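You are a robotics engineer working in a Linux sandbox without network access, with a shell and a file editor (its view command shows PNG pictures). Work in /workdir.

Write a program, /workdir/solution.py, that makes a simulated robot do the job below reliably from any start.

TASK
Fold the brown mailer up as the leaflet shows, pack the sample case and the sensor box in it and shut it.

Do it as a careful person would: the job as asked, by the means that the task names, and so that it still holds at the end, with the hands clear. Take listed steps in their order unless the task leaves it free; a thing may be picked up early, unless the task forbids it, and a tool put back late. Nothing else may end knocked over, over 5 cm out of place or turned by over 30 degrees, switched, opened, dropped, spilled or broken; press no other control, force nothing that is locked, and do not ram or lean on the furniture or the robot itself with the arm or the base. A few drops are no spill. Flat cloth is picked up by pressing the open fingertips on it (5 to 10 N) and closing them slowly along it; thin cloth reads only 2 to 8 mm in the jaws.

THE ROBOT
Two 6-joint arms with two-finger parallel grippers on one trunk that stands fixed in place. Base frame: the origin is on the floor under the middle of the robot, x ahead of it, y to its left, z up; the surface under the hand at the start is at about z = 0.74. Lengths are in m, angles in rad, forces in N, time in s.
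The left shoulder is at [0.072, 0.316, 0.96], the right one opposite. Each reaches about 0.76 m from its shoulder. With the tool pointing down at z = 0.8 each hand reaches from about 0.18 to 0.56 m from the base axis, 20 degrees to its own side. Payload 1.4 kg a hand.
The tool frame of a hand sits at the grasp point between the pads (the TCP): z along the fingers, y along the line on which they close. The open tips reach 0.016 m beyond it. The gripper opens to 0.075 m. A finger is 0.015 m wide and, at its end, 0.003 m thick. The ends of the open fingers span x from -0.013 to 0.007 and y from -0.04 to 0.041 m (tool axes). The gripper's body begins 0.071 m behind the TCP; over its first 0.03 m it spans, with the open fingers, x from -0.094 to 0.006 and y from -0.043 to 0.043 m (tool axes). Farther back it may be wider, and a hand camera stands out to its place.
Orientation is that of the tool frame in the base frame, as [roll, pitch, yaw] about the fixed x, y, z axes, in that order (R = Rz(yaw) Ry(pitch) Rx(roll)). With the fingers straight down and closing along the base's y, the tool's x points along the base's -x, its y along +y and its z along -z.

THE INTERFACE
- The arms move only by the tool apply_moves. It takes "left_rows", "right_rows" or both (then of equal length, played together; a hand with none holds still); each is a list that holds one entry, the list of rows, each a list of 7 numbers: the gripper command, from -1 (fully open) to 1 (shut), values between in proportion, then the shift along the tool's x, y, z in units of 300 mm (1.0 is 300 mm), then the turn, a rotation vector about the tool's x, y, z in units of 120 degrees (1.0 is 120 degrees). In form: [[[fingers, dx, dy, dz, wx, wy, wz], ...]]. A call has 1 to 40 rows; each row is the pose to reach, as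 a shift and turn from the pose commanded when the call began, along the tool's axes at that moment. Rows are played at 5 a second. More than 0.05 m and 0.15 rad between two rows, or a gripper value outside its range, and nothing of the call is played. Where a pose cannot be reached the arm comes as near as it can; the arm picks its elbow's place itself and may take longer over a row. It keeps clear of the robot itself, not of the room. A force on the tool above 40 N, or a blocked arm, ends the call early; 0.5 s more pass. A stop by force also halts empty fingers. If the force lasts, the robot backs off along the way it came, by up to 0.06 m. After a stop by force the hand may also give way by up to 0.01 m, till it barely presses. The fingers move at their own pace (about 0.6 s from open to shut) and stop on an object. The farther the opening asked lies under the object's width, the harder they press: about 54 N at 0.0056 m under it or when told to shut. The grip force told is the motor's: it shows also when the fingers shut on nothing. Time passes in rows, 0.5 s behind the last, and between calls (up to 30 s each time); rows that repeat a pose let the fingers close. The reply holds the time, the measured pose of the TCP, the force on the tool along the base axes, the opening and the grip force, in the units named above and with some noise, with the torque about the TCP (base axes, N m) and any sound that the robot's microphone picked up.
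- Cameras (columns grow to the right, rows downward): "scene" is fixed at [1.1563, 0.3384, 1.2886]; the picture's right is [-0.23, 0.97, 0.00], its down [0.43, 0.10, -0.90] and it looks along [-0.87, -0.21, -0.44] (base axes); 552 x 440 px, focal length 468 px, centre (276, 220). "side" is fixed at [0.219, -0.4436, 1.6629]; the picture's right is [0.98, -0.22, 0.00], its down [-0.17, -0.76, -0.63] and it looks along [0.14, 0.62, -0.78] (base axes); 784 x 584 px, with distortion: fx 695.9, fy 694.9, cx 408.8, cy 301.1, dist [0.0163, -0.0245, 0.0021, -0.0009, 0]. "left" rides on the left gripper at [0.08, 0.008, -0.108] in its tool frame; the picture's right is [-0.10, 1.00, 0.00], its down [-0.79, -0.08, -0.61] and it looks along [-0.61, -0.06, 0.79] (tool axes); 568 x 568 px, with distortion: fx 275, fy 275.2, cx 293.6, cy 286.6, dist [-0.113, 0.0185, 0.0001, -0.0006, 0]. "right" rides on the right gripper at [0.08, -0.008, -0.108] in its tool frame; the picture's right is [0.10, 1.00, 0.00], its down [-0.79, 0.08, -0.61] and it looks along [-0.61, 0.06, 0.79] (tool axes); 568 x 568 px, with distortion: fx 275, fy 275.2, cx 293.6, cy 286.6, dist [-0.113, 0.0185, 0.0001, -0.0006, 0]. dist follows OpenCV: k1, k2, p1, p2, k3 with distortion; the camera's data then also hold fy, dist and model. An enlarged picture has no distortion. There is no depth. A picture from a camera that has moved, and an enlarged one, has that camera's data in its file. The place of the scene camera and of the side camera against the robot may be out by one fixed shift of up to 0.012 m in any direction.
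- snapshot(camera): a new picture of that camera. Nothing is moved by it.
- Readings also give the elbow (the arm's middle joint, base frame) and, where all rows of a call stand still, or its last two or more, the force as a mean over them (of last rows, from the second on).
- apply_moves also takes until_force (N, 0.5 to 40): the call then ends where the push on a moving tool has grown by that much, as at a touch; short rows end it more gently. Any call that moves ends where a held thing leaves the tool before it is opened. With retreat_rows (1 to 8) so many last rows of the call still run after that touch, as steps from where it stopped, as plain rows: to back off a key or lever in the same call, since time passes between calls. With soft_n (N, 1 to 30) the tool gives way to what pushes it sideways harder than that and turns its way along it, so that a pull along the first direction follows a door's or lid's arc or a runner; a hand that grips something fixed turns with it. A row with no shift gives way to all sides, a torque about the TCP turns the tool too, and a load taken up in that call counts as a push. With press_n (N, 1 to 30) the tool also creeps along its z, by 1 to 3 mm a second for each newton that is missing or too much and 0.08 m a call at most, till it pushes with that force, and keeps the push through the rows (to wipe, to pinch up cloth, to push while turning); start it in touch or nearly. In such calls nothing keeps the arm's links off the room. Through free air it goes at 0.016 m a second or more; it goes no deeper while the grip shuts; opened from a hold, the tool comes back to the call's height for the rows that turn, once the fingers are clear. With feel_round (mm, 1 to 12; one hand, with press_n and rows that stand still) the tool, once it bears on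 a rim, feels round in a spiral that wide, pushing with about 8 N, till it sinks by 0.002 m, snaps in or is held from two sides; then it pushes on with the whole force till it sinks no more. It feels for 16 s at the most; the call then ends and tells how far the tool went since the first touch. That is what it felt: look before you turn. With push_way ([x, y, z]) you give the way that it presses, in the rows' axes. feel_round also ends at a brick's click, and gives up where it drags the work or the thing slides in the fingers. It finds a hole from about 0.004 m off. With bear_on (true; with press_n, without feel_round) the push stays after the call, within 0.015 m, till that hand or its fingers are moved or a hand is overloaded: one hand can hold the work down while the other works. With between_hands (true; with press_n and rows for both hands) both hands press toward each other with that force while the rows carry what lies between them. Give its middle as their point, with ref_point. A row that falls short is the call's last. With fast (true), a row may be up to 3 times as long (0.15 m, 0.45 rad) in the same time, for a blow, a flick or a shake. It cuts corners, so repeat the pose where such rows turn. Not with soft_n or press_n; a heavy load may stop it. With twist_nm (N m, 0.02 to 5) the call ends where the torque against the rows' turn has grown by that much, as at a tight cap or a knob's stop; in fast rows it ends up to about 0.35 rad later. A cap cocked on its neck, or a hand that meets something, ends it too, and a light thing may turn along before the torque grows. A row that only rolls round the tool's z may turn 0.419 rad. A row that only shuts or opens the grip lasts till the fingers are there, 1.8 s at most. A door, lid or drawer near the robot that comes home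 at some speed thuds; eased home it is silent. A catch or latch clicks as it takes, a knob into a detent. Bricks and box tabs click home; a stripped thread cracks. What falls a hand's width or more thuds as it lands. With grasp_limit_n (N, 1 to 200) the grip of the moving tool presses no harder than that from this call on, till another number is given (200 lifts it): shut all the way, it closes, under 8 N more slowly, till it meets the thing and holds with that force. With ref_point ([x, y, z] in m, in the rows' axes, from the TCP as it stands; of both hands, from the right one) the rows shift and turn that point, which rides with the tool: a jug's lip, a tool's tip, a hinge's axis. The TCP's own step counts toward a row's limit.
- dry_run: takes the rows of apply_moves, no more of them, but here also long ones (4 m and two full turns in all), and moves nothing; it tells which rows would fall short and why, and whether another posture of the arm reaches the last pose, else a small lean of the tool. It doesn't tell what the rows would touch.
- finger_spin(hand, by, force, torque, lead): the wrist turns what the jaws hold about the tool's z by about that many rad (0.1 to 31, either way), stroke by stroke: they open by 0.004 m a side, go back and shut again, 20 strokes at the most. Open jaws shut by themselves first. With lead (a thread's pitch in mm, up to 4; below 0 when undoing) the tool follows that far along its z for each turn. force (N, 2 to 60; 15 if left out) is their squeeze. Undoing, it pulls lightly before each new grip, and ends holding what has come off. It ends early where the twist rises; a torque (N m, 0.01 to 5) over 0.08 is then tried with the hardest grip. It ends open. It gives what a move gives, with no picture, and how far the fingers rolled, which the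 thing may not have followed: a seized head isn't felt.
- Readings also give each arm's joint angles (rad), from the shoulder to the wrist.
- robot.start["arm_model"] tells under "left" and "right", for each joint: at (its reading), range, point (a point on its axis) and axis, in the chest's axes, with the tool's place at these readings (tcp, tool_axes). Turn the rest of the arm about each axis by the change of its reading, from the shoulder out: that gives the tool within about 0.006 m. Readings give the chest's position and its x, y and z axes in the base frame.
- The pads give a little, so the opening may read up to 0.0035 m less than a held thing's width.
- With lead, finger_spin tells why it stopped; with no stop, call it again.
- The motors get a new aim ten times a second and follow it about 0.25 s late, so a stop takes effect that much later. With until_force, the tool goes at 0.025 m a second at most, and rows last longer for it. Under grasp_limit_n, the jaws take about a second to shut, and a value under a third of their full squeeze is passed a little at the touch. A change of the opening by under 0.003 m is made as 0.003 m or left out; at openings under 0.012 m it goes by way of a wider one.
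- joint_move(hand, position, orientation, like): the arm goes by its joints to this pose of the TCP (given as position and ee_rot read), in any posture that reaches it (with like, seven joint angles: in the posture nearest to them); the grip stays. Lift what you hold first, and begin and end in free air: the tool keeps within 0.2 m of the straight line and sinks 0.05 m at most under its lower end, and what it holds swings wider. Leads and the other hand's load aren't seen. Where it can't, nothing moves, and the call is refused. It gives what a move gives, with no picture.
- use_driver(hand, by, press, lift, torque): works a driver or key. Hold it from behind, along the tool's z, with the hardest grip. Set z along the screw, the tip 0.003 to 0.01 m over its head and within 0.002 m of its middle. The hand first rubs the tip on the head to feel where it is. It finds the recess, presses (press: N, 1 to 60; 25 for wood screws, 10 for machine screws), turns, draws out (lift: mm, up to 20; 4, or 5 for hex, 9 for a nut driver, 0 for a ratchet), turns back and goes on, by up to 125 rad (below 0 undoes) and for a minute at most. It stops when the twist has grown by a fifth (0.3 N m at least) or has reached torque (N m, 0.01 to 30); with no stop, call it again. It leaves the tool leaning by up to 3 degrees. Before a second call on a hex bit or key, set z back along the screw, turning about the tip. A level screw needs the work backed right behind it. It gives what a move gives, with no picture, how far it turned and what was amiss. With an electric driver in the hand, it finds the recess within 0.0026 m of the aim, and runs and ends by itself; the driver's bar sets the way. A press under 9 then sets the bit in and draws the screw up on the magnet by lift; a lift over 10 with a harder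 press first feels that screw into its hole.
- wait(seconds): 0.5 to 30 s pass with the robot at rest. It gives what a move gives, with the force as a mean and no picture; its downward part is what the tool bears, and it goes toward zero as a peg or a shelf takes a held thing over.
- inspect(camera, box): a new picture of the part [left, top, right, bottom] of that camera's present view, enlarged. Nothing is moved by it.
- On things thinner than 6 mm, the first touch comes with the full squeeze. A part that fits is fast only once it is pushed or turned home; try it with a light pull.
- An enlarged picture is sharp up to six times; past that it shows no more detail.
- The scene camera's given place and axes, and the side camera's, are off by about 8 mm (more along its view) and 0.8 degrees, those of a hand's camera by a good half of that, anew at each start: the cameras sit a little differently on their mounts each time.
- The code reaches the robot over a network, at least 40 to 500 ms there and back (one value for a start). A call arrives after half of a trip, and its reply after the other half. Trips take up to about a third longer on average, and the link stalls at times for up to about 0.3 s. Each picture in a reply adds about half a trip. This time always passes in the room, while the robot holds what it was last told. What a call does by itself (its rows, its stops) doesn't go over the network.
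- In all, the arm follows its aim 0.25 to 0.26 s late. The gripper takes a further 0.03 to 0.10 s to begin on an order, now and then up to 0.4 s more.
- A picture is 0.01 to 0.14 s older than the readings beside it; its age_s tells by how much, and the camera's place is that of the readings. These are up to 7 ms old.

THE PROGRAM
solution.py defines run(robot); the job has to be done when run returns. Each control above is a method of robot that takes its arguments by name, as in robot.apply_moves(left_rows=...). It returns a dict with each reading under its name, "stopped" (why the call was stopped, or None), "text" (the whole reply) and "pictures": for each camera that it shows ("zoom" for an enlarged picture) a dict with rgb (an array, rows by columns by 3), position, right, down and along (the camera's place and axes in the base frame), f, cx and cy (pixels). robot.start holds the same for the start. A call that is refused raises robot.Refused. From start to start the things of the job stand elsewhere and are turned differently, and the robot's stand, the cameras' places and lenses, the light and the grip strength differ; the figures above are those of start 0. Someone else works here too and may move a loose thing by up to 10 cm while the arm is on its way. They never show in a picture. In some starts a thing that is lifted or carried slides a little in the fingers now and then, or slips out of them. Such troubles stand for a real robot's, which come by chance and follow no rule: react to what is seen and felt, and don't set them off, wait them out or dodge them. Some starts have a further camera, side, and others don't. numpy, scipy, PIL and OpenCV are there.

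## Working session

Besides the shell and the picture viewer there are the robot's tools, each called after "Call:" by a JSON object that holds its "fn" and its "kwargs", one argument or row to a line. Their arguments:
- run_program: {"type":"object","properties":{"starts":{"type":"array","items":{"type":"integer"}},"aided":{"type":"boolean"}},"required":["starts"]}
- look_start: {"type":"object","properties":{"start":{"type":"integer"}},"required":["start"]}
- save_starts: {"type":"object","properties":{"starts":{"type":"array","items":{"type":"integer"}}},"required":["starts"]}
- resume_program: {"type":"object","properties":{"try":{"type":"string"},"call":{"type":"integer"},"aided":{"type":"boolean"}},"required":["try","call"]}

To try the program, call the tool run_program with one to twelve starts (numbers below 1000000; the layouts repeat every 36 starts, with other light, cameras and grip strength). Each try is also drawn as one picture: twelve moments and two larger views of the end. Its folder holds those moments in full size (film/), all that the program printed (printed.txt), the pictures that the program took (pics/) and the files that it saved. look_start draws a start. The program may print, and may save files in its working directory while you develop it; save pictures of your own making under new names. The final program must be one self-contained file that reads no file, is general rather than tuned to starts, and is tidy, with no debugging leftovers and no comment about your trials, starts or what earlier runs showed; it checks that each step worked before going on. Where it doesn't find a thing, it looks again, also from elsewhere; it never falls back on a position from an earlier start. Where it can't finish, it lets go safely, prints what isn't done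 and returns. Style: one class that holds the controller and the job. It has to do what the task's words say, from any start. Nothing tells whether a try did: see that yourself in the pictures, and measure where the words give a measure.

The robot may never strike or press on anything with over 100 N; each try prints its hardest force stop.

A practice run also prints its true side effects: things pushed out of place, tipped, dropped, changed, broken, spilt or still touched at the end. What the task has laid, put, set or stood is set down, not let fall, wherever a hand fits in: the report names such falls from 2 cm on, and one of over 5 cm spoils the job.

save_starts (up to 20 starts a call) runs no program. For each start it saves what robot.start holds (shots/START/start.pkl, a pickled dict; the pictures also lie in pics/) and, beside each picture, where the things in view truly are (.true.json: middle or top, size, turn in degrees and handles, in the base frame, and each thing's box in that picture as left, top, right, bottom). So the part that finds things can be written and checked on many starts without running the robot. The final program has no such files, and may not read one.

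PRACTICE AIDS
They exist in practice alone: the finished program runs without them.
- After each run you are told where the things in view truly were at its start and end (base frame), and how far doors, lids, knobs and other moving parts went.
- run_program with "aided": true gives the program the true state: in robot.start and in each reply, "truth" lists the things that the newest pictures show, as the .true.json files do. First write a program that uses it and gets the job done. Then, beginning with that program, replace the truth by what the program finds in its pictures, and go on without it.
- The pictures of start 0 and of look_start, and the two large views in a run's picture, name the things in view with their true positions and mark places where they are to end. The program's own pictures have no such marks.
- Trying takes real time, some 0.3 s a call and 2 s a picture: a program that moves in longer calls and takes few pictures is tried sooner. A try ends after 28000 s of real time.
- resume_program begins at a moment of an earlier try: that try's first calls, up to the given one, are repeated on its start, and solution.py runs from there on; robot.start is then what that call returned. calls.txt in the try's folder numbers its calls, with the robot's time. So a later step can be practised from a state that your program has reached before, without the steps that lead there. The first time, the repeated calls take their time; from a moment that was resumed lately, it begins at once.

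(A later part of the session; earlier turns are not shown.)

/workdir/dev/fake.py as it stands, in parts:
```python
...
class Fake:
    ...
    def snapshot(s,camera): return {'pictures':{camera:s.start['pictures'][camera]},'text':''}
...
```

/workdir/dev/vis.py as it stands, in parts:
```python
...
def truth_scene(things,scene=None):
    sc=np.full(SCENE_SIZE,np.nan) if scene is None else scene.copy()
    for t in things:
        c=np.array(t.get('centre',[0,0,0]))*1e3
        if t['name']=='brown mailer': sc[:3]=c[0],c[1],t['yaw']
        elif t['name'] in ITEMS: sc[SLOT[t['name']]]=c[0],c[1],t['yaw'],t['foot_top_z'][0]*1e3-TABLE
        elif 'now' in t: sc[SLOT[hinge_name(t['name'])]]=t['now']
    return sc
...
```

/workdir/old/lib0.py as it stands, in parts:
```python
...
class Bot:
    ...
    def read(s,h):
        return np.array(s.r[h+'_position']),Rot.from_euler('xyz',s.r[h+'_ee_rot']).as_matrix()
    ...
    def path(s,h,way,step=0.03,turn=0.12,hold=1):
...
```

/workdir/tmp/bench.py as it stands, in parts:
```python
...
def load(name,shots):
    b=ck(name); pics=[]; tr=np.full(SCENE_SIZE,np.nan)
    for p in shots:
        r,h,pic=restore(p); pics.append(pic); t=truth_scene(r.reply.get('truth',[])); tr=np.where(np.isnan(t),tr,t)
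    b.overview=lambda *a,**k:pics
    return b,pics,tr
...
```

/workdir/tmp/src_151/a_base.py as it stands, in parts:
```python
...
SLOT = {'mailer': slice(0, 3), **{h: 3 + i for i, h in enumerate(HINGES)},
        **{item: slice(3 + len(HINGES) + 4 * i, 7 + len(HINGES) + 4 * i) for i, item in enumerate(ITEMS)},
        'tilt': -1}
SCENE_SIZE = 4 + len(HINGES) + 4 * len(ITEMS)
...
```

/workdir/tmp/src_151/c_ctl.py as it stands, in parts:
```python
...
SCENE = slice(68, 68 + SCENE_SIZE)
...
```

Call:
{"fn": "resume_program", "kwargs": {
  "try": "151_start254",
  "call": 240,
  "aided": true
}}

```text
start 254: the program ran to its end; ended at 538 s after 6 calls; force stops 0; side effects: mailer left front ear is still touched; mailer left back ear is still touched; picture: runs/153_start254/film.png
truly, at the start (base frame, m): brown mailer middle [0.328, 0.041, 0.741], turned -80.0 degrees; sample case middle [0.575, 0.309, 0.749], turned 44.0 degrees; brown mailer inside top [0.332, 0.042, 0.743], turned -80.0 degrees; sensor box middle [0.513, -0.152, 0.75], turned -106.0 degrees; brown mailer left inner wall middle [0.29, 0.25, 0.741], turned to 0.0 degrees (shut 90.0, open 0.0); brown mailer right inner wall middle [0.366, -0.167, 0.741], turned to 0.0 degrees (shut 90.0, open 0.0); brown mailer left wall top middle [0.296, 0.215, 0.741], turned to 0.0 degrees (shut 90.0, open 0.0); brown mailer right wall top middle [0.36, -0.133, 0.741], turned to 0.0 degrees (shut 90.0, open 0.0); brown mailer left outer wall middle [0.302, 0.18, 0.741], turned to 0.0 degrees (shut 90.0, open 0.0); brown mailer right front ear middle [0.256, -0.109, 0.741], turned to -0.0 degrees (shut 90.0, open 0.0); brown mailer left front ear middle [0.207, 0.156, 0.741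], turned to -0.0 degrees (shut 90.0, open 0.0); brown mailer right outer wall middle [0.353, -0.097, 0.741], turned to 0.0 degrees (shut 90.0, open 0.0); brown mailer left back ear middle [0.4, 0.192, 0.741], turned to 0.0 degrees (shut 90.0, open 0.0)
truly, at the end (base frame, m): brown mailer middle [0.364, -0.013, 0.742], turned -94.0 degrees; sample case middle [0.454, 0.39, 0.749], turned 29.0 degrees; brown mailer inside top [0.368, -0.013, 0.743], turned -94.0 degrees; sensor box middle [0.456, -0.396, 0.75], turned -120.0 degrees; brown mailer left back ear middle [0.411, 0.089, 0.775], turned to 88.8 degrees (shut 90.0, open 0.0); brown mailer left front ear middle [0.334, 0.1, 0.774], turned to 80.2 degrees (shut 90.0, open 0.0); brown mailer left outer wall middle [0.374, 0.123, 0.758], turned to 30.5 degrees (shut 90.0, open 0.0); brown mailer right lid wing middle [0.431, -0.14, 0.872], turned to 0.0 degrees (shut 90.0, open 0.0); brown mailer left wall top middle [0.376, 0.154, 0.776], turned to 3.2 degrees (shut 90.0, open 0.0); brown mailer right inner wall middle [0.35, -0.188, 0.819], turned to 10.3 degrees (shut 90.0, open 0.0); brown mailer left lid wing middle [0.45, 0.102, 0.872], turned to -0.0 degrees (shut 90.0, open 0.0); brown mailer left inner wall middle [0.378, 0.179, 0.801], turned to 10.8 degrees (shut 90.0, open 0.0); brown mailer front wall middle [0.296, -0.008, 0.774], turned to 87.1 degrees (shut 90.0, open 0.0); brown mailer back wall middle [0.432, -0.018, 0.774], turned to 85.6 degrees (shut 90.0, open 0.0); brown mailer right wall top middle [0.352, -0.17, 0.79], turned to 4.6 degrees (shut 90.0, open 0.0); brown mailer lid middle [0.44, -0.019, 0.871], turned to -0.3 degrees (shut 90.0, open 0.0)
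truly, parts that move: brown mailer left inner wall turns from 90 (shut) to 0 (open) degrees: 0 at the start, 0 to 10.8 on the way, 10.8 at the end; brown mailer right inner wall turns from 90 (shut) to 0 (open) degrees: 0 at the start, 0 to 10.3 on the way, 10.3 at the end; brown mailer left wall top turns from 90 (shut) to 0 (open) degrees: 0 at the start, 0 to 3.2 on the way, 3.2 at the end; brown mailer right wall top turns from 90 (shut) to 0 (open) degrees: 0 at the start, 0 to 4.6 on the way, 4.6 at the end; brown mailer left outer wall turns from 90 (shut) to 0 (open) degrees: 0 at the start, 0 to 35.4 on the way, 30.5 at the end; brown mailer right front ear turns from 90 (shut) to 0 (open) degrees: -0 at the start, -0 to -0 on the way, -0 at the end; brown mailer left front ear turns from 90 (shut) to 0 (open) degrees: -0 at the start, -0 to 84.2 on the way, 80.2 at the end; brown mailer right outer wall turns from 90 (shut) to 0 (open) degrees: 0 at the start, 0 to 0 on the way, 0 at the end
{'left back ear': 89, 'left front ear': 80, 'left outer wall': 30, 'right lid wing': 0, 'left wall top': 3, 'right inner wall': 10, 'left lid wing': 0, 'left inner wall': 11, 'front wall': 87, 'back wall': 86, 'right wall top': 5, 'lid': 0} [0.364, -0.013, 0.742] -94.0
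{}
{'left back ear': 89, 'left front ear': 80, 'left outer wall': 30, 'right lid wing': 0, 'left wall top': 3, 'right inner wall': 10, 'left lid wing': 0, 'left inner wall': 11, 'front wall': 87, 'back wall': 86, 'right wall top': 5, 'lid': 0}
```

```bash
cd /workdir; cp tmp/final_151.py solution.py; ls runs | tail -3; ls runs/15[23]_start254/pics
```

```text
151_start262
152_start254
153_start254
runs/152_start254/pics:
276_left.json
276_left.png
277_right.json
277_right.png
278_scene.json
278_scene.png
279_zoom.json
279_zoom.png
281_right.json
281_right.png

runs/153_start254/pics:
281_left.json
281_left.png
282_right.json
282_right.png
283_scene.json
283_scene.png
284_zoom.json
284_zoom.png
286_right.json
286_right.png
```

```bash
cd /workdir; python3 - <<'Q'
import cv2,numpy as np
a=[cv2.imread('runs/152_start254/pics/276_left.png'),cv2.imread('runs/153_start254/pics/281_left.png')]
b=[cv2.resize(cv2.imread(f'runs/151_start254/pics/{n}_right.png')[0:300,330:568],(378,476),interpolation=cv2.INTER_CUBIC) for n in (275,279,281)]
b=[np.clip(255*(x/255.)**0.6,0,255).astype('u1') for x in b]
cv2.imwrite('tmp/a.png',np.vstack([np.hstack(a)[:480,:1134],np.hstack(b)]))
Q
grep -h "WALLS" runs/1[3-5][0-9]_start*/log.txt | awk '{print $3,$4,$5}' | tr '\n' ';' | cut -c1-3000
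```

```text
87.16 88.74 0;89.37 89.38 0;88.67 89.28 0;88.95 89.38 0;90.31 88.54 0;86.51 87.81 0;88.81 90.03 0;88.24 89.36 0;85.85 89.31 0;82.42 89.86 0;88.04 85.96 2.13;85.58 89.24 0;88.04 90.15 0;89.48 88.87 0;85.58 89.55 0;86.59 89.59 0;85.37 89.86 0;88.24 89.55 0;87.8 89.88 0;86.73 89.79 0;89.56 88.86 0;90.88 87.81 0;85.85 89.93 0;85.02 89.05 0;87.5 88.46 0;88.78 89.49 0;89.67 88.8 0;89.49 88.82 0;
```

View /workdir/tmp/a.png

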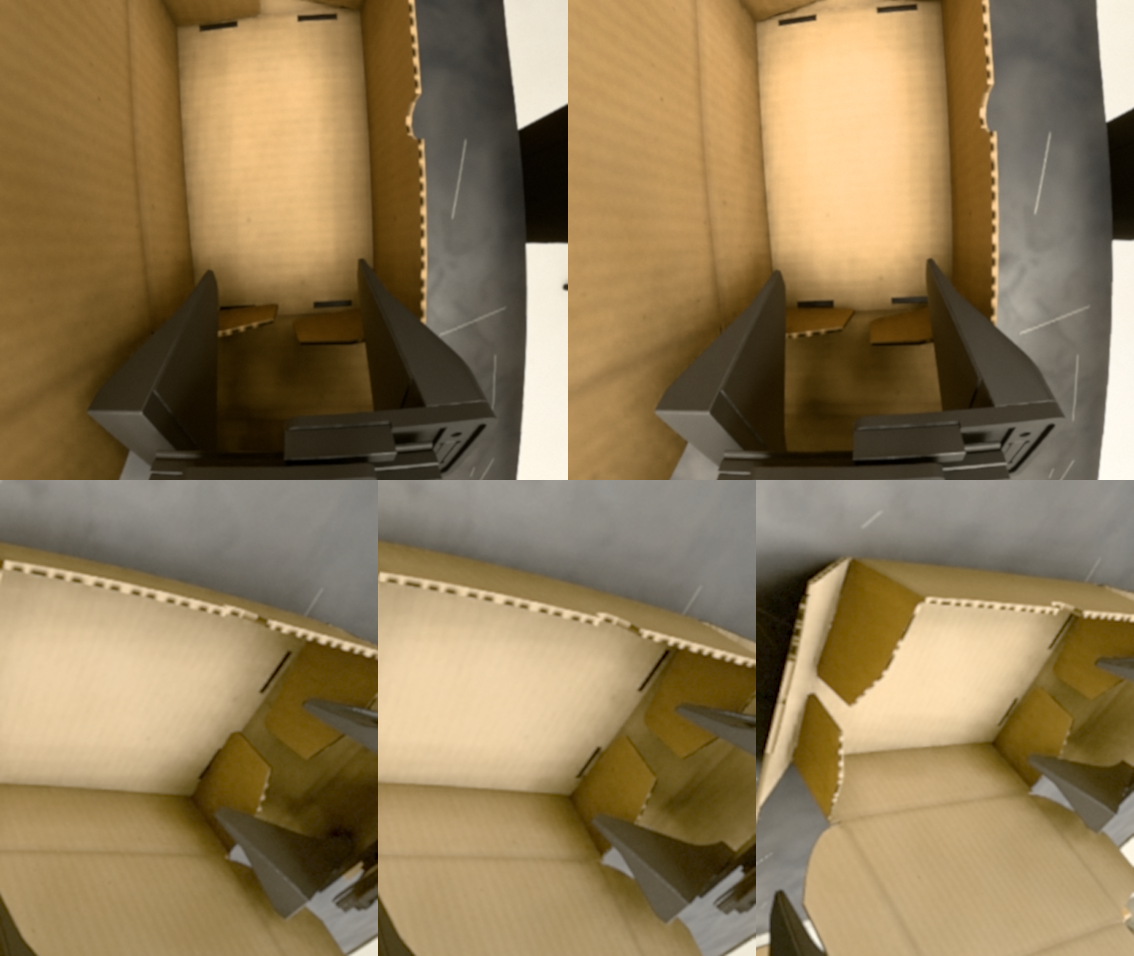

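```bash
cd /workdir; cat > tmp/probe.py <<'Q'
def run(robot):
    seen={}
    for cam in ('left','right','scene'):
        r=robot.snapshot(camera=cam)
        for t in r.get('truth',[]): seen[t['name'].replace('brown mailer ','')]=t
    print({k:round(t['now']) for k,t in seen.items() if 'now' in t})
    print({k:v for k,v in robot.start.items() if k.endswith(('force','gap','position'))})
Q
cp tmp/probe.py solution.py
```

```text
(no output)
```

Call:
{"fn": "resume_program", "kwargs": {
  "try": "151_start254",
  "call": 246,
  "aided": true
}}

```text
start 254: the program ran to its end; ended at 544 s after 3 calls; force stops 0; side effects: mailer right inner is still touched; mailer left front ear is still touched; mailer left back ear is still touched; picture: runs/154_start254/film.png
truly, at the start (base frame, m): brown mailer middle [0.328, 0.041, 0.741], turned -80.0 degrees; sample case middle [0.575, 0.309, 0.749], turned 44.0 degrees; brown mailer inside top [0.332, 0.042, 0.743], turned -80.0 degrees; sensor box middle [0.513, -0.152, 0.75], turned -106.0 degrees; brown mailer left inner wall middle [0.29, 0.25, 0.741], turned to 0.0 degrees (shut 90.0, open 0.0); brown mailer right inner wall middle [0.366, -0.167, 0.741], turned to 0.0 degrees (shut 90.0, open 0.0); brown mailer left wall top middle [0.296, 0.215, 0.741], turned to 0.0 degrees (shut 90.0, open 0.0); brown mailer right wall top middle [0.36, -0.133, 0.741], turned to 0.0 degrees (shut 90.0, open 0.0); brown mailer left outer wall middle [0.302, 0.18, 0.741], turned to 0.0 degrees (shut 90.0, open 0.0); brown mailer right front ear middle [0.256, -0.109, 0.741], turned to -0.0 degrees (shut 90.0, open 0.0); brown mailer left front ear middle [0.207, 0.156, 0.741], turned to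 -0.0 degrees (shut 90.0, open 0.0); brown mailer right outer wall middle [0.353, -0.097, 0.741], turned to 0.0 degrees (shut 90.0, open 0.0); brown mailer left back ear middle [0.4, 0.192, 0.741], turned to 0.0 degrees (shut 90.0, open 0.0)
truly, at the end (base frame, m): brown mailer middle [0.364, -0.013, 0.742], turned -94.0 degrees; sample case middle [0.454, 0.39, 0.749], turned 29.0 degrees; brown mailer inside top [0.368, -0.013, 0.743], turned -94.0 degrees; sensor box middle [0.456, -0.396, 0.75], turned -120.0 degrees; brown mailer right wall top middle [0.356, -0.119, 0.81], turned to 18.7 degrees (shut 90.0, open 0.0); brown mailer right outer wall middle [0.356, -0.121, 0.774], turned to 90.4 degrees (shut 90.0, open 0.0); brown mailer right front ear middle [0.318, -0.115, 0.774], turned to 90.1 degrees (shut 90.0, open 0.0); brown mailer right inner wall middle [0.357, -0.098, 0.838], turned to 19.9 degrees (shut 90.0, open 0.0); brown mailer left back ear middle [0.411, 0.089, 0.775], turned to 88.9 degrees (shut 90.0, open 0.0); brown mailer left front ear middle [0.334, 0.1, 0.774], turned to 80.3 degrees (shut 90.0, open 0.0); brown mailer right back ear middle [0.395, -0.12, 0.775], turned to 90.1 degrees (shut 90.0, open 0.0); brown mailer left outer wall middle [0.374, 0.124, 0.758], turned to 29.6 degrees (shut 90.0, open 0.0); brown mailer left wall top middle [0.376, 0.155, 0.776], turned to 3.2 degrees (shut 90.0, open 0.0); brown mailer left lid wing middle [0.45, 0.103, 0.872], turned to -0.0 degrees (shut 90.0, open 0.0); brown mailer left inner wall middle [0.378, 0.18, 0.799], turned to 10.8 degrees (shut 90.0, open 0.0); brown mailer front wall middle [0.296, -0.008, 0.774], turned to 87.3 degrees (shut 90.0, open 0.0)
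truly, parts that move: brown mailer left inner wall turns from 90 (shut) to 0 (open) degrees: 0 at the start, 0 to 10.8 on the way, 10.8 at the end; brown mailer right inner wall turns from 90 (shut) to 0 (open) degrees: 0 at the start, 0 to 19.9 on the way, 19.9 at the end; brown mailer left wall top turns from 90 (shut) to 0 (open) degrees: 0 at the start, 0 to 3.2 on the way, 3.2 at the end; brown mailer right wall top turns from 90 (shut) to 0 (open) degrees: 0 at the start, 0 to 18.7 on the way, 18.7 at the end; brown mailer left outer wall turns from 90 (shut) to 0 (open) degrees: 0 at the start, 0 to 35.4 on the way, 29.6 at the end; brown mailer right front ear turns from 90 (shut) to 0 (open) degrees: -0 at the start, -0 to 90.1 on the way, 90.1 at the end; brown mailer left front ear turns from 90 (shut) to 0 (open) degrees: -0 at the start, -0 to 84.2 on the way, 80.3 at the end; brown mailer right outer wall turns from 90 (shut) to 0 (open) degrees: 0 at the start, 0 to 90.4 on the way, 90.4 at the end
{'right wall top': 19, 'right outer wall': 90, 'right front ear': 90, 'right inner wall': 20, 'left back ear': 89, 'left front ear': 80, 'right back ear': 90, 'left outer wall': 30, 'left wall top': 3, 'left lid wing': 0, 'left inner wall': 11, 'front wall': 87}
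{'left_position': [0.3601, 0.0663, 0.8077], 'left_force': [4.6, 0.2, 25.5], 'left_finger_gap': 0.0749, 'left_finger_force': 0.1, 'right_position': [0.3274, -0.14, 0.8233], 'right_force': [-1.4, -8.6, 7.2], 'right_finger_gap': 0.0507, 'right_finger_force': 0.1, 'chest position': [-0.0004, -0.0003, 0.9601]}
```

Call:
{"fn": "resume_program", "kwargs": {
  "try": "151_start254",
  "call": 251,
  "aided": true
}}

```text
start 254: the program ran to its end; ended at 554 s after 3 calls; force stops 0; side effects: mailer right inner is still touched; mailer left front ear is still touched; picture: runs/155_start254/film.png
truly, at the start (base frame, m): brown mailer middle [0.328, 0.041, 0.741], turned -80.0 degrees; sample case middle [0.575, 0.309, 0.749], turned 44.0 degrees; brown mailer inside top [0.332, 0.042, 0.743], turned -80.0 degrees; sensor box middle [0.513, -0.152, 0.75], turned -106.0 degrees; brown mailer left inner wall middle [0.29, 0.25, 0.741], turned to 0.0 degrees (shut 90.0, open 0.0); brown mailer right inner wall middle [0.366, -0.167, 0.741], turned to 0.0 degrees (shut 90.0, open 0.0); brown mailer left wall top middle [0.296, 0.215, 0.741], turned to 0.0 degrees (shut 90.0, open 0.0); brown mailer right wall top middle [0.36, -0.133, 0.741], turned to 0.0 degrees (shut 90.0, open 0.0); brown mailer left outer wall middle [0.302, 0.18, 0.741], turned to 0.0 degrees (shut 90.0, open 0.0); brown mailer right front ear middle [0.256, -0.109, 0.741], turned to -0.0 degrees (shut 90.0, open 0.0); brown mailer left front ear middle [0.207, 0.156, 0.741], turned to -0.0 degrees (shut 90.0, open 0.0); brown mailer right outer wall middle [0.353, -0.097, 0.741], turned to 0.0 degrees (shut 90.0, open 0.0); brown mailer left back ear middle [0.4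, 0.192, 0.741], turned to 0.0 degrees (shut 90.0, open 0.0)
truly, at the end (base frame, m): brown mailer middle [0.364, -0.013, 0.741], turned -94.0 degrees; sample case middle [0.454, 0.39, 0.749], turned 29.0 degrees; brown mailer inside top [0.368, -0.013, 0.743], turned -94.0 degrees; sensor box middle [0.456, -0.396, 0.75], turned -120.0 degrees; brown mailer right inner wall middle [0.358, -0.095, 0.781], turned to 46.9 degrees (shut 90.0, open 0.0); brown mailer right wall top middle [0.356, -0.118, 0.806], turned to 95.7 degrees (shut 90.0, open 0.0); brown mailer right outer wall middle [0.356, -0.121, 0.774], turned to 89.5 degrees (shut 90.0, open 0.0); brown mailer right front ear middle [0.319, -0.115, 0.774], turned to 89.6 degrees (shut 90.0, open 0.0); brown mailer right back ear middle [0.395, -0.12, 0.775], turned to 89.5 degrees (shut 90.0, open 0.0); brown mailer left front ear middle [0.334, 0.1, 0.774], turned to 79.9 degrees (shut 90.0, open 0.0); brown mailer left back ear middle [0.412, 0.098, 0.775], turned to 73.2 degrees (shut 90.0, open 0.0); brown mailer left outer wall middle [0.374, 0.125, 0.754], turned to 23.0 degrees (shut 90.0, open 0.0); brown mailer left wall top middle [0.376, 0.158, 0.768], turned to 3.2 degrees (shut 90.0, open 0.0); brown mailer left lid wing middle [0.45, 0.103, 0.872], turned to -0.0 degrees (shut 90.0, open 0.0); brown mailer front wall middle [0.297, -0.008, 0.774], turned to 88.4 degrees (shut 90.0, open 0.0); brown mailer back wall middle [0.433, -0.018, 0.774], turned to 85.4 degrees (shut 90.0, open 0.0)
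truly, parts that move: brown mailer left inner wall turns from 90 (shut) to 0 (open) degrees: 0 at the start, 0 to 10.8 on the way, 10.8 at the end; brown mailer right inner wall turns from 90 (shut) to 0 (open) degrees: 0 at the start, 0 to 46.9 on the way, 46.9 at the end; brown mailer left wall top turns from 90 (shut) to 0 (open) degrees: 0 at the start, 0 to 3.2 on the way, 3.2 at the end; brown mailer right wall top turns from 90 (shut) to 0 (open) degrees: 0 at the start, 0 to 98 on the way, 95.7 at the end; brown mailer left outer wall turns from 90 (shut) to 0 (open) degrees: 0 at the start, 0 to 29.6 on the way, 23 at the end; brown mailer right front ear turns from 90 (shut) to 0 (open) degrees: -0 at the start, -0 to 90.1 on the way, 89.6 at the end; brown mailer left front ear turns from 90 (shut) to 0 (open) degrees: -0 at the start, -0 to 80.4 on the way, 79.9 at the end; brown mailer right outer wall turns from 90 (shut) to 0 (open) degrees: 0 at the start, 0 to 90.4 on the way, 89.5 at the end
{'right inner wall': 47, 'right wall top': 96, 'right outer wall': 90, 'right front ear': 90, 'right back ear': 90, 'left front ear': 80, 'left back ear': 73, 'left outer wall': 23, 'left wall top': 3, 'left lid wing': 0, 'front wall': 88, 'back wall': 85}
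{'left_position': [0.3613, 0.0667, 0.8073], 'left_force': [6.0, -0.4, 24.9], 'left_finger_gap': 0.0745, 'left_finger_force': 0.1, 'right_position': [0.3368, -0.0958, 0.7955], 'right_force': [-4.1, -3.5, 4.7], 'right_finger_gap': 0.039, 'right_finger_force': 0.7, 'chest position': [-0.0003, -0.0002, 0.9601]}
```

```bash
cd /workdir; cp tmp/final_151.py solution.py; python3 - <<'Q'
import cv2,numpy as np,glob
rows=[np.hstack([cv2.imread(glob.glob(f'runs/{r}_start254/pics/*_{c}.png')[0]) for c in ('left','right')]) for r in (154,155)]
cv2.imwrite('tmp/a.png',np.vstack([r[:470] for r in rows]))
Q
```

```text
(no output)
```

View /workdir/tmp/a.png

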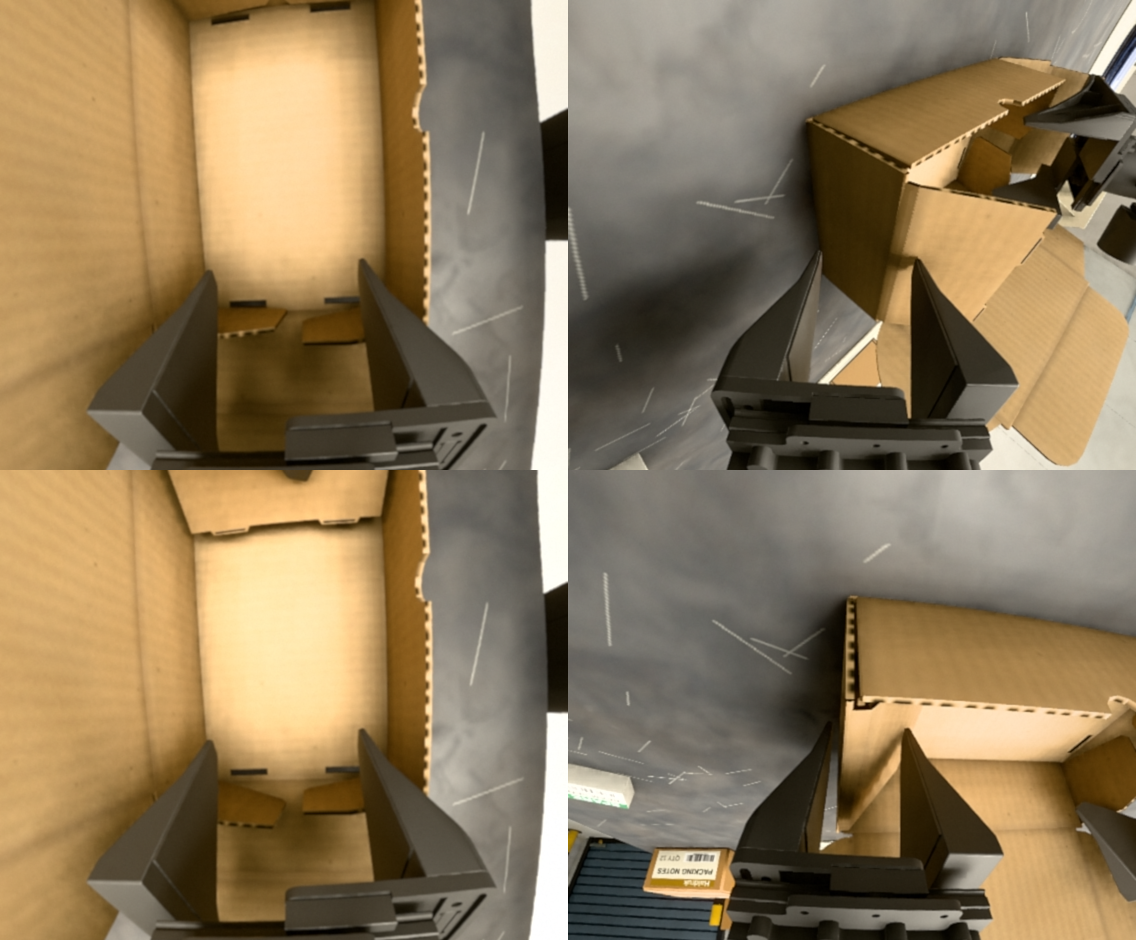

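```bash
cd /workdir; cp tmp/probe.py solution.py; grep -h " grip " runs/1[3-5][0-9]_start*/log.txt | awk '{printf "%s/%s ",$3,$4}' | cut -c1-3500
```

```text
8.6/32.3 9.0/16.6 18.6/14.4 9.0/16.9 8.9/17.2 9.0/17.6 8.9/19.8 8.9/19.7 9.0/19.0 9.0/18.9 8.9/20.8 8.9/20.9 18.7/14.9 9.0/17.9 9.0/17.3 8.8/20.2 8.8/20.8 8.9/17.2 8.9/17.9 8.9/20.1 8.9/19.6 8.8/17.1 9.0/17.5 8.8/18.1 8.8/18.5 9.0/20.6 8.8/20.1 8.9/20.4 8.9/20.1 8.7/19.6 8.7/20.7 9.0/20.1 9.0/20.0 17.5/16.6 9.1/19.8 8.9/19.8 8.9/17.8 8.9/17.1 9.0/19.8 9.0/19.5 9.0/18.8 9.0/18.9 8.9/20.1 8.9/20.7 9.0/17.3 9.0/17.5 9.0/18.3 9.0/18.4 9.0/20.2 9.0/20.6 8.9/18.6 8.9/19.0 15.6/16.2 8.9/19.4 8.9/19.5 8.9/19.4 8.9/19.9 8.9/19.6 8.9/18.9 9.0/19.4 9.0/19.1 8.8/20.3 8.8/19.4 9.0/18.2 9.0/18.4 8.9/17.7 8.9/17.3 17.2/14.8 9.0/18.8 9.0/18.3 8.6/41.7 9.0/18.7 8.9/20.2 15.6/14.6 8.8/19.5 8.8/18.7 8.8/20.1 8.8/20.4 8.6/40.1 8.9/20.0 8.9/19.4 8.9/19.5 8.9/19.2 8.9/19.3 8.9/19.1 8.8/18.7 8.8/18.6 8.8/20.1 8.8/20.0 8.9/20.2 8.9/19.6 8.9/17.2 8.9/16.5 8.8/18.1 8.8/18.1 16.0/14.4 8.8/20.5 8.8/20.6 8.8/19.8 8.8/20.1 0.0/44.0 0.0/44.0 0.0/43.8 0.0/44.6 0.0/40.9 0.0/43.7 0.0/44.3 0.0/43.8 8.9/19.9 8.9/19.6 16.8/13.1 9.0/17.6 17.8/13.9 8.8/17.3 9.0/18.5 20.7/16.5 9.0/18.9 16.5/15.0 8.9/20.1 8.9/19.1 8.9/20.1 8.9/19.8 8.6/30.6 8.9/18.9 8.6/35.9 8.9/19.4 9.0/19.5 9.0/19.4 9.0/20.1 9.0/19.9 9.0/18.5 8.8/19.7 8.8/16.5 18.0/14.8 8.8/17.3 8.9/18.5 8.9/17.8 9.0/19.0 9.0/19.5 8.6/40.9 8.7/19.5 8.9/19.5 8.7/36.2 9.0/18.1 8.7/36.4 9.0/18.2 9.0/17.7 9.0/16.8 9.0/18.5 9.0/19.0 8.9/20.4 8.9/20.3 
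```

Call:
{"fn": "resume_program", "kwargs": {
  "try": "151_start254",
  "call": 253,
  "aided": true
}}

```text
start 254: the program ran to its end; ended at 558 s after 3 calls; force stops 0; side effects: mailer right side is still touched; mailer right inner is still touched; mailer left front ear is still touched; picture: runs/156_start254/film.png
truly, at the start (base frame, m): brown mailer middle [0.328, 0.041, 0.741], turned -80.0 degrees; sample case middle [0.575, 0.309, 0.749], turned 44.0 degrees; brown mailer inside top [0.332, 0.042, 0.743], turned -80.0 degrees; sensor box middle [0.513, -0.152, 0.75], turned -106.0 degrees; brown mailer left inner wall middle [0.29, 0.25, 0.741], turned to 0.0 degrees (shut 90.0, open 0.0); brown mailer right inner wall middle [0.366, -0.167, 0.741], turned to 0.0 degrees (shut 90.0, open 0.0); brown mailer left wall top middle [0.296, 0.215, 0.741], turned to 0.0 degrees (shut 90.0, open 0.0); brown mailer right wall top middle [0.36, -0.133, 0.741], turned to 0.0 degrees (shut 90.0, open 0.0); brown mailer left outer wall middle [0.302, 0.18, 0.741], turned to 0.0 degrees (shut 90.0, open 0.0); brown mailer right front ear middle [0.256, -0.109, 0.741], turned to -0.0 degrees (shut 90.0, open 0.0); brown mailer left front ear middle [0.207, 0.156, 0.741], turned to -0.0 degrees (shut 90.0, open 0.0); brown mailer right outer wall middle [0.353, -0.097, 0.741], turned to 0.0 degrees (shut 90.0, open 0.0); brown mailer left back ear middle [0.4, 0.192, 0.741], turned to 0.0 degrees (shut 90.0, open 0.0)
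truly, at the end (base frame, m): brown mailer middle [0.364, -0.012, 0.743], turned -94.0 degrees; sample case middle [0.454, 0.39, 0.749], turned 29.0 degrees; brown mailer inside top [0.368, -0.012, 0.745], turned -94.0 degrees; sensor box middle [0.456, -0.396, 0.75], turned -120.0 degrees; brown mailer right inner wall middle [0.358, -0.106, 0.779], turned to 83.3 degrees (shut 90.0, open 0.0); brown mailer right outer wall middle [0.357, -0.12, 0.777], turned to 89.0 degrees (shut 90.0, open 0.0); brown mailer right wall top middle [0.358, -0.117, 0.81], turned to 83.7 degrees (shut 90.0, open 0.0); brown mailer right front ear middle [0.32, -0.114, 0.777], turned to 89.5 degrees (shut 90.0, open 0.0); brown mailer left front ear middle [0.334, 0.1, 0.773], turned to 80.2 degrees (shut 90.0, open 0.0); brown mailer left back ear middle [0.414, 0.101, 0.775], turned to 69.7 degrees (shut 90.0, open 0.0); brown mailer left outer wall middle [0.373, 0.126, 0.753], turned to 22.2 degrees (shut 90.0, open 0.0); brown mailer left wall top middle [0.376, 0.16, 0.767], turned to 3.2 degrees (shut 90.0, open 0.0); brown mailer left lid wing middle [0.453, 0.106, 0.872], turned to -0.0 degrees (shut 90.0, open 0.0); brown mailer front wall middle [0.297, -0.007, 0.775], turned to 88.6 degrees (shut 90.0, open 0.0); brown mailer back wall middle [0.434, -0.016, 0.776], turned to 84.1 degrees (shut 90.0, open 0.0); brown mailer left inner wall middle [0.378, 0.189, 0.787], turned to 10.8 degrees (shut 90.0, open 0.0)
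truly, parts that move: brown mailer left inner wall turns from 90 (shut) to 0 (open) degrees: 0 at the start, 0 to 10.8 on the way, 10.8 at the end; brown mailer right inner wall turns from 90 (shut) to 0 (open) degrees: 0 at the start, 0 to 83.3 on the way, 83.3 at the end; brown mailer left wall top turns from 90 (shut) to 0 (open) degrees: 0 at the start, 0 to 3.2 on the way, 3.2 at the end; brown mailer right wall top turns from 90 (shut) to 0 (open) degrees: 0 at the start, 0 to 94.9 on the way, 83.7 at the end; brown mailer left outer wall turns from 90 (shut) to 0 (open) degrees: 0 at the start, 0 to 23.6 on the way, 22.2 at the end; brown mailer right front ear turns from 90 (shut) to 0 (open) degrees: -0 at the start, -0 to 89.6 on the way, 89.5 at the end; brown mailer left front ear turns from 90 (shut) to 0 (open) degrees: -0 at the start, -0 to 80.2 on the way, 80.2 at the end; brown mailer right outer wall turns from 90 (shut) to 0 (open) degrees: 0 at the start, 0 to 89.4 on the way, 89 at the end
{'right inner wall': 83, 'right outer wall': 89, 'right wall top': 84, 'right front ear': 90, 'left front ear': 80, 'left back ear': 70, 'left outer wall': 22, 'left wall top': 3, 'left lid wing': 0, 'front wall': 89, 'back wall': 84, 'left inner wall': 11}
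{'left_position': [0.3615, 0.0678, 0.8071], 'left_force': [5.3, 0.0, 25.9], 'left_mean force': [5.38, -0.52, 26.32], 'left_finger_gap': 0.0745, 'left_finger_force': 0.0, 'right_position': [0.3394, -0.1029, 0.7984], 'right_force': [2.3, 2.2, -1.3], 'right_mean force': [3.24, 2.59, -1.58], 'right_finger_gap': 0.0168, 'right_finger_force': 17.6, 'chest position': [-0.0003, -0.0002, 0.9601]}
```

Call:
{"fn": "resume_program", "kwargs": {
  "try": "151_start254",
  "call": 266,
  "aided": true
}}

```text
start 254: the program ran to its end; ended at 582 s after 3 calls; force stops 0; side effects: mailer right side is still touched; mailer right inner is still touched; mailer left front ear is still touched; picture: runs/157_start254/film.png
truly, at the start (base frame, m): brown mailer middle [0.328, 0.041, 0.741], turned -80.0 degrees; sample case middle [0.575, 0.309, 0.749], turned 44.0 degrees; brown mailer inside top [0.332, 0.042, 0.743], turned -80.0 degrees; sensor box middle [0.513, -0.152, 0.75], turned -106.0 degrees; brown mailer left inner wall middle [0.29, 0.25, 0.741], turned to 0.0 degrees (shut 90.0, open 0.0); brown mailer right inner wall middle [0.366, -0.167, 0.741], turned to 0.0 degrees (shut 90.0, open 0.0); brown mailer left wall top middle [0.296, 0.215, 0.741], turned to 0.0 degrees (shut 90.0, open 0.0); brown mailer right wall top middle [0.36, -0.133, 0.741], turned to 0.0 degrees (shut 90.0, open 0.0); brown mailer left outer wall middle [0.302, 0.18, 0.741], turned to 0.0 degrees (shut 90.0, open 0.0); brown mailer right front ear middle [0.256, -0.109, 0.741], turned to -0.0 degrees (shut 90.0, open 0.0); brown mailer left front ear middle [0.207, 0.156, 0.741], turned to -0.0 degrees (shut 90.0, open 0.0); brown mailer right outer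 wall middle [0.353, -0.097, 0.741], turned to 0.0 degrees (shut 90.0, open 0.0); brown mailer left back ear middle [0.4, 0.192, 0.741], turned to 0.0 degrees (shut 90.0, open 0.0)
truly, at the end (base frame, m): brown mailer middle [0.363, -0.012, 0.741], turned -94.0 degrees; sample case middle [0.454, 0.39, 0.749], turned 29.0 degrees; brown mailer inside top [0.367, -0.012, 0.743], turned -94.0 degrees; sensor box middle [0.456, -0.396, 0.75], turned -120.0 degrees; brown mailer right inner wall middle [0.356, -0.113, 0.777], turned to 109.2 degrees (shut 90.0, open 0.0); brown mailer right outer wall middle [0.355, -0.12, 0.774], turned to 89.9 degrees (shut 90.0, open 0.0); brown mailer right wall top middle [0.356, -0.117, 0.808], turned to 69.4 degrees (shut 90.0, open 0.0); brown mailer right front ear middle [0.319, -0.114, 0.773], turned to 89.6 degrees (shut 90.0, open 0.0); brown mailer right back ear middle [0.396, -0.119, 0.776], turned to 89.9 degrees (shut 90.0, open 0.0); brown mailer left front ear middle [0.333, 0.1, 0.773], turned to 80.1 degrees (shut 90.0, open 0.0); brown mailer left back ear middle [0.413, 0.102, 0.776], turned to 66.5 degrees (shut 90.0, open 0.0); brown mailer left outer wall middle [0.372, 0.128, 0.75], turned to 15.1 degrees (shut 90.0, open 0.0); brown mailer left wall top middle [0.374, 0.162, 0.76], turned to 3.2 degrees (shut 90.0, open 0.0); brown mailer left lid wing middle [0.452, 0.104, 0.872], turned to -0.0 degrees (shut 90.0, open 0.0); brown mailer back wall middle [0.433, -0.017, 0.774], turned to 83.4 degrees (shut 90.0, open 0.0); brown mailer front wall middle [0.296, -0.008, 0.774], turned to 89.8 degrees (shut 90.0, open 0.0)
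truly, parts that move: brown mailer left inner wall turns from 90 (shut) to 0 (open) degrees: 0 at the start, 0 to 10.8 on the way, 10.8 at the end; brown mailer right inner wall turns from 90 (shut) to 0 (open) degrees: 0 at the start, 0 to 109.2 on the way, 109.2 at the end; brown mailer left wall top turns from 90 (shut) to 0 (open) degrees: 0 at the start, 0 to 3.2 on the way, 3.2 at the end; brown mailer right wall top turns from 90 (shut) to 0 (open) degrees: 0 at the start, 0 to 94.9 on the way, 69.4 at the end; brown mailer left outer wall turns from 90 (shut) to 0 (open) degrees: 0 at the start, 0 to 23.6 on the way, 15.1 at the end; brown mailer right front ear turns from 90 (shut) to 0 (open) degrees: -0 at the start, -0 to 89.6 on the way, 89.6 at the end; brown mailer left front ear turns from 90 (shut) to 0 (open) degrees: -0 at the start, -0 to 80.2 on the way, 80.1 at the end; brown mailer right outer wall turns from 90 (shut) to 0 (open) degrees: 0 at the start, 0 to 89.9 on the way, 89.9 at the end
{'right inner wall': 109, 'right outer wall': 90, 'right wall top': 69, 'right front ear': 90, 'right back ear': 90, 'left front ear': 80, 'left back ear': 66, 'left outer wall': 15, 'left wall top': 3, 'left lid wing': 0, 'back wall': 83, 'front wall': 90}
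{'left_position': [0.3612, 0.0669, 0.8065], 'left_force': [4.4, -0.9, 25.4], 'left_mean force': [4.55, -1.52, 25.66], 'left_finger_gap': 0.0745, 'left_finger_force': 0.0, 'right_position': [0.3334, -0.1118, 0.7826], 'right_force': [-7.1, 6.5, 29.5], 'right_mean force': [-7.09, 6.22, 30.2], 'right_finger_gap': 0.0097, 'right_finger_force': 19.2, 'chest position': [-0.0008, 0.0002, 0.9601]}
```

```bash
cd /workdir; cp tmp/final_151.py solution.py; python3 - <<'Q'
import cv2,numpy as np,glob
rows=[np.hstack([cv2.imread(glob.glob(f'runs/{r}_start254/pics/*_{c}.png')[0]) for c in ('left','right')]) for r in (156,157)]
cv2.imwrite('tmp/a.png',np.vstack([r[:470] for r in rows]))
Q
```

```text
(no output)
```

View /workdir/tmp/a.png

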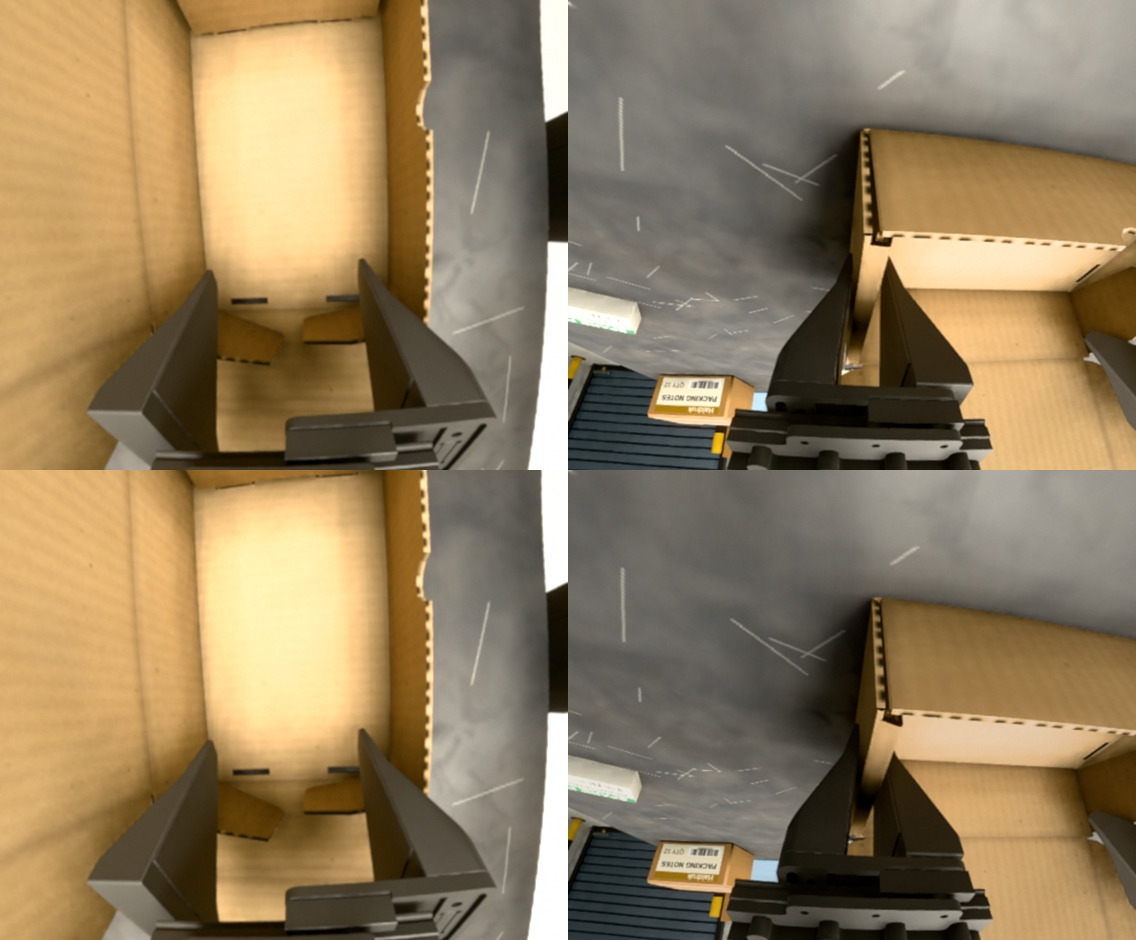

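```bash
cd /workdir; cat > tmp/walls.py <<'Q'
import os,sys
exec(''.join(open(f'/workdir/src/{n}.py').read() for n in('a_base','b_see','c_ctl'))); exec(open('/workdir/dev/vis.py').read())
rows=[]
for d in sorted(glob.glob(f'/workdir/runs/{sys.argv[1]}_start*')):
    if not os.path.exists(d+'/log.txt'): continue
    L=open(d+'/log.txt').read().split('\n')
    for i,l in enumerate(L):
        if ' both l ' in l:
            nxt=[int(x.split()[0]) for x in L[i:i+14] if ' look r' in x][:1]
            if not nxt: continue
            t=np.full(SCENE_SIZE,np.nan)
            r=pickle.load(open(f'{d}/looks/{nxt[0]:04d}.pkl','rb')); t=truth_scene(r['reply'].get('truth',[])); est=r['after'][SCENE] if 'after' in r else t
            n=len(t) if len(est)==len(t) else 0
            names=['front','back',('front ear',-1),('back ear',-1),('outer',-1)]
            rows.append((t[SLOT['front']],d[14:],np.array([t[SLOT[k]] for k in names]),np.array([est[SLOT[k]] for k in names]),t[:3],l.split('err')[1].split(']')[0]))
            break
np.set_printoptions(precision=0)
for r in sorted(rows,key=lambda r:np.nan_to_num(r[0],nan=99)): print(*r[1:])
Q
python3 tmp/walls.py '1[3-5][0-9]'
```

```text
Traceback (most recent call last):
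  File "/workdir/tmp/walls.py", line 12, in <module>
    r=pickle.load(open(f'{d}/looks/{nxt[0]:04d}.pkl','rb')); t=truth_scene(r['reply'].get('truth',[])); est=r['after'][SCENE] if 'after' in r else t
                  ~~~~^^^^^^^^^^^^^^^^^^^^^^^^^^^^^^^^^^^^
FileNotFoundError: [Errno 2] No such file or directory: '/workdir/runs/142_start190/looks/0308.pkl'
```

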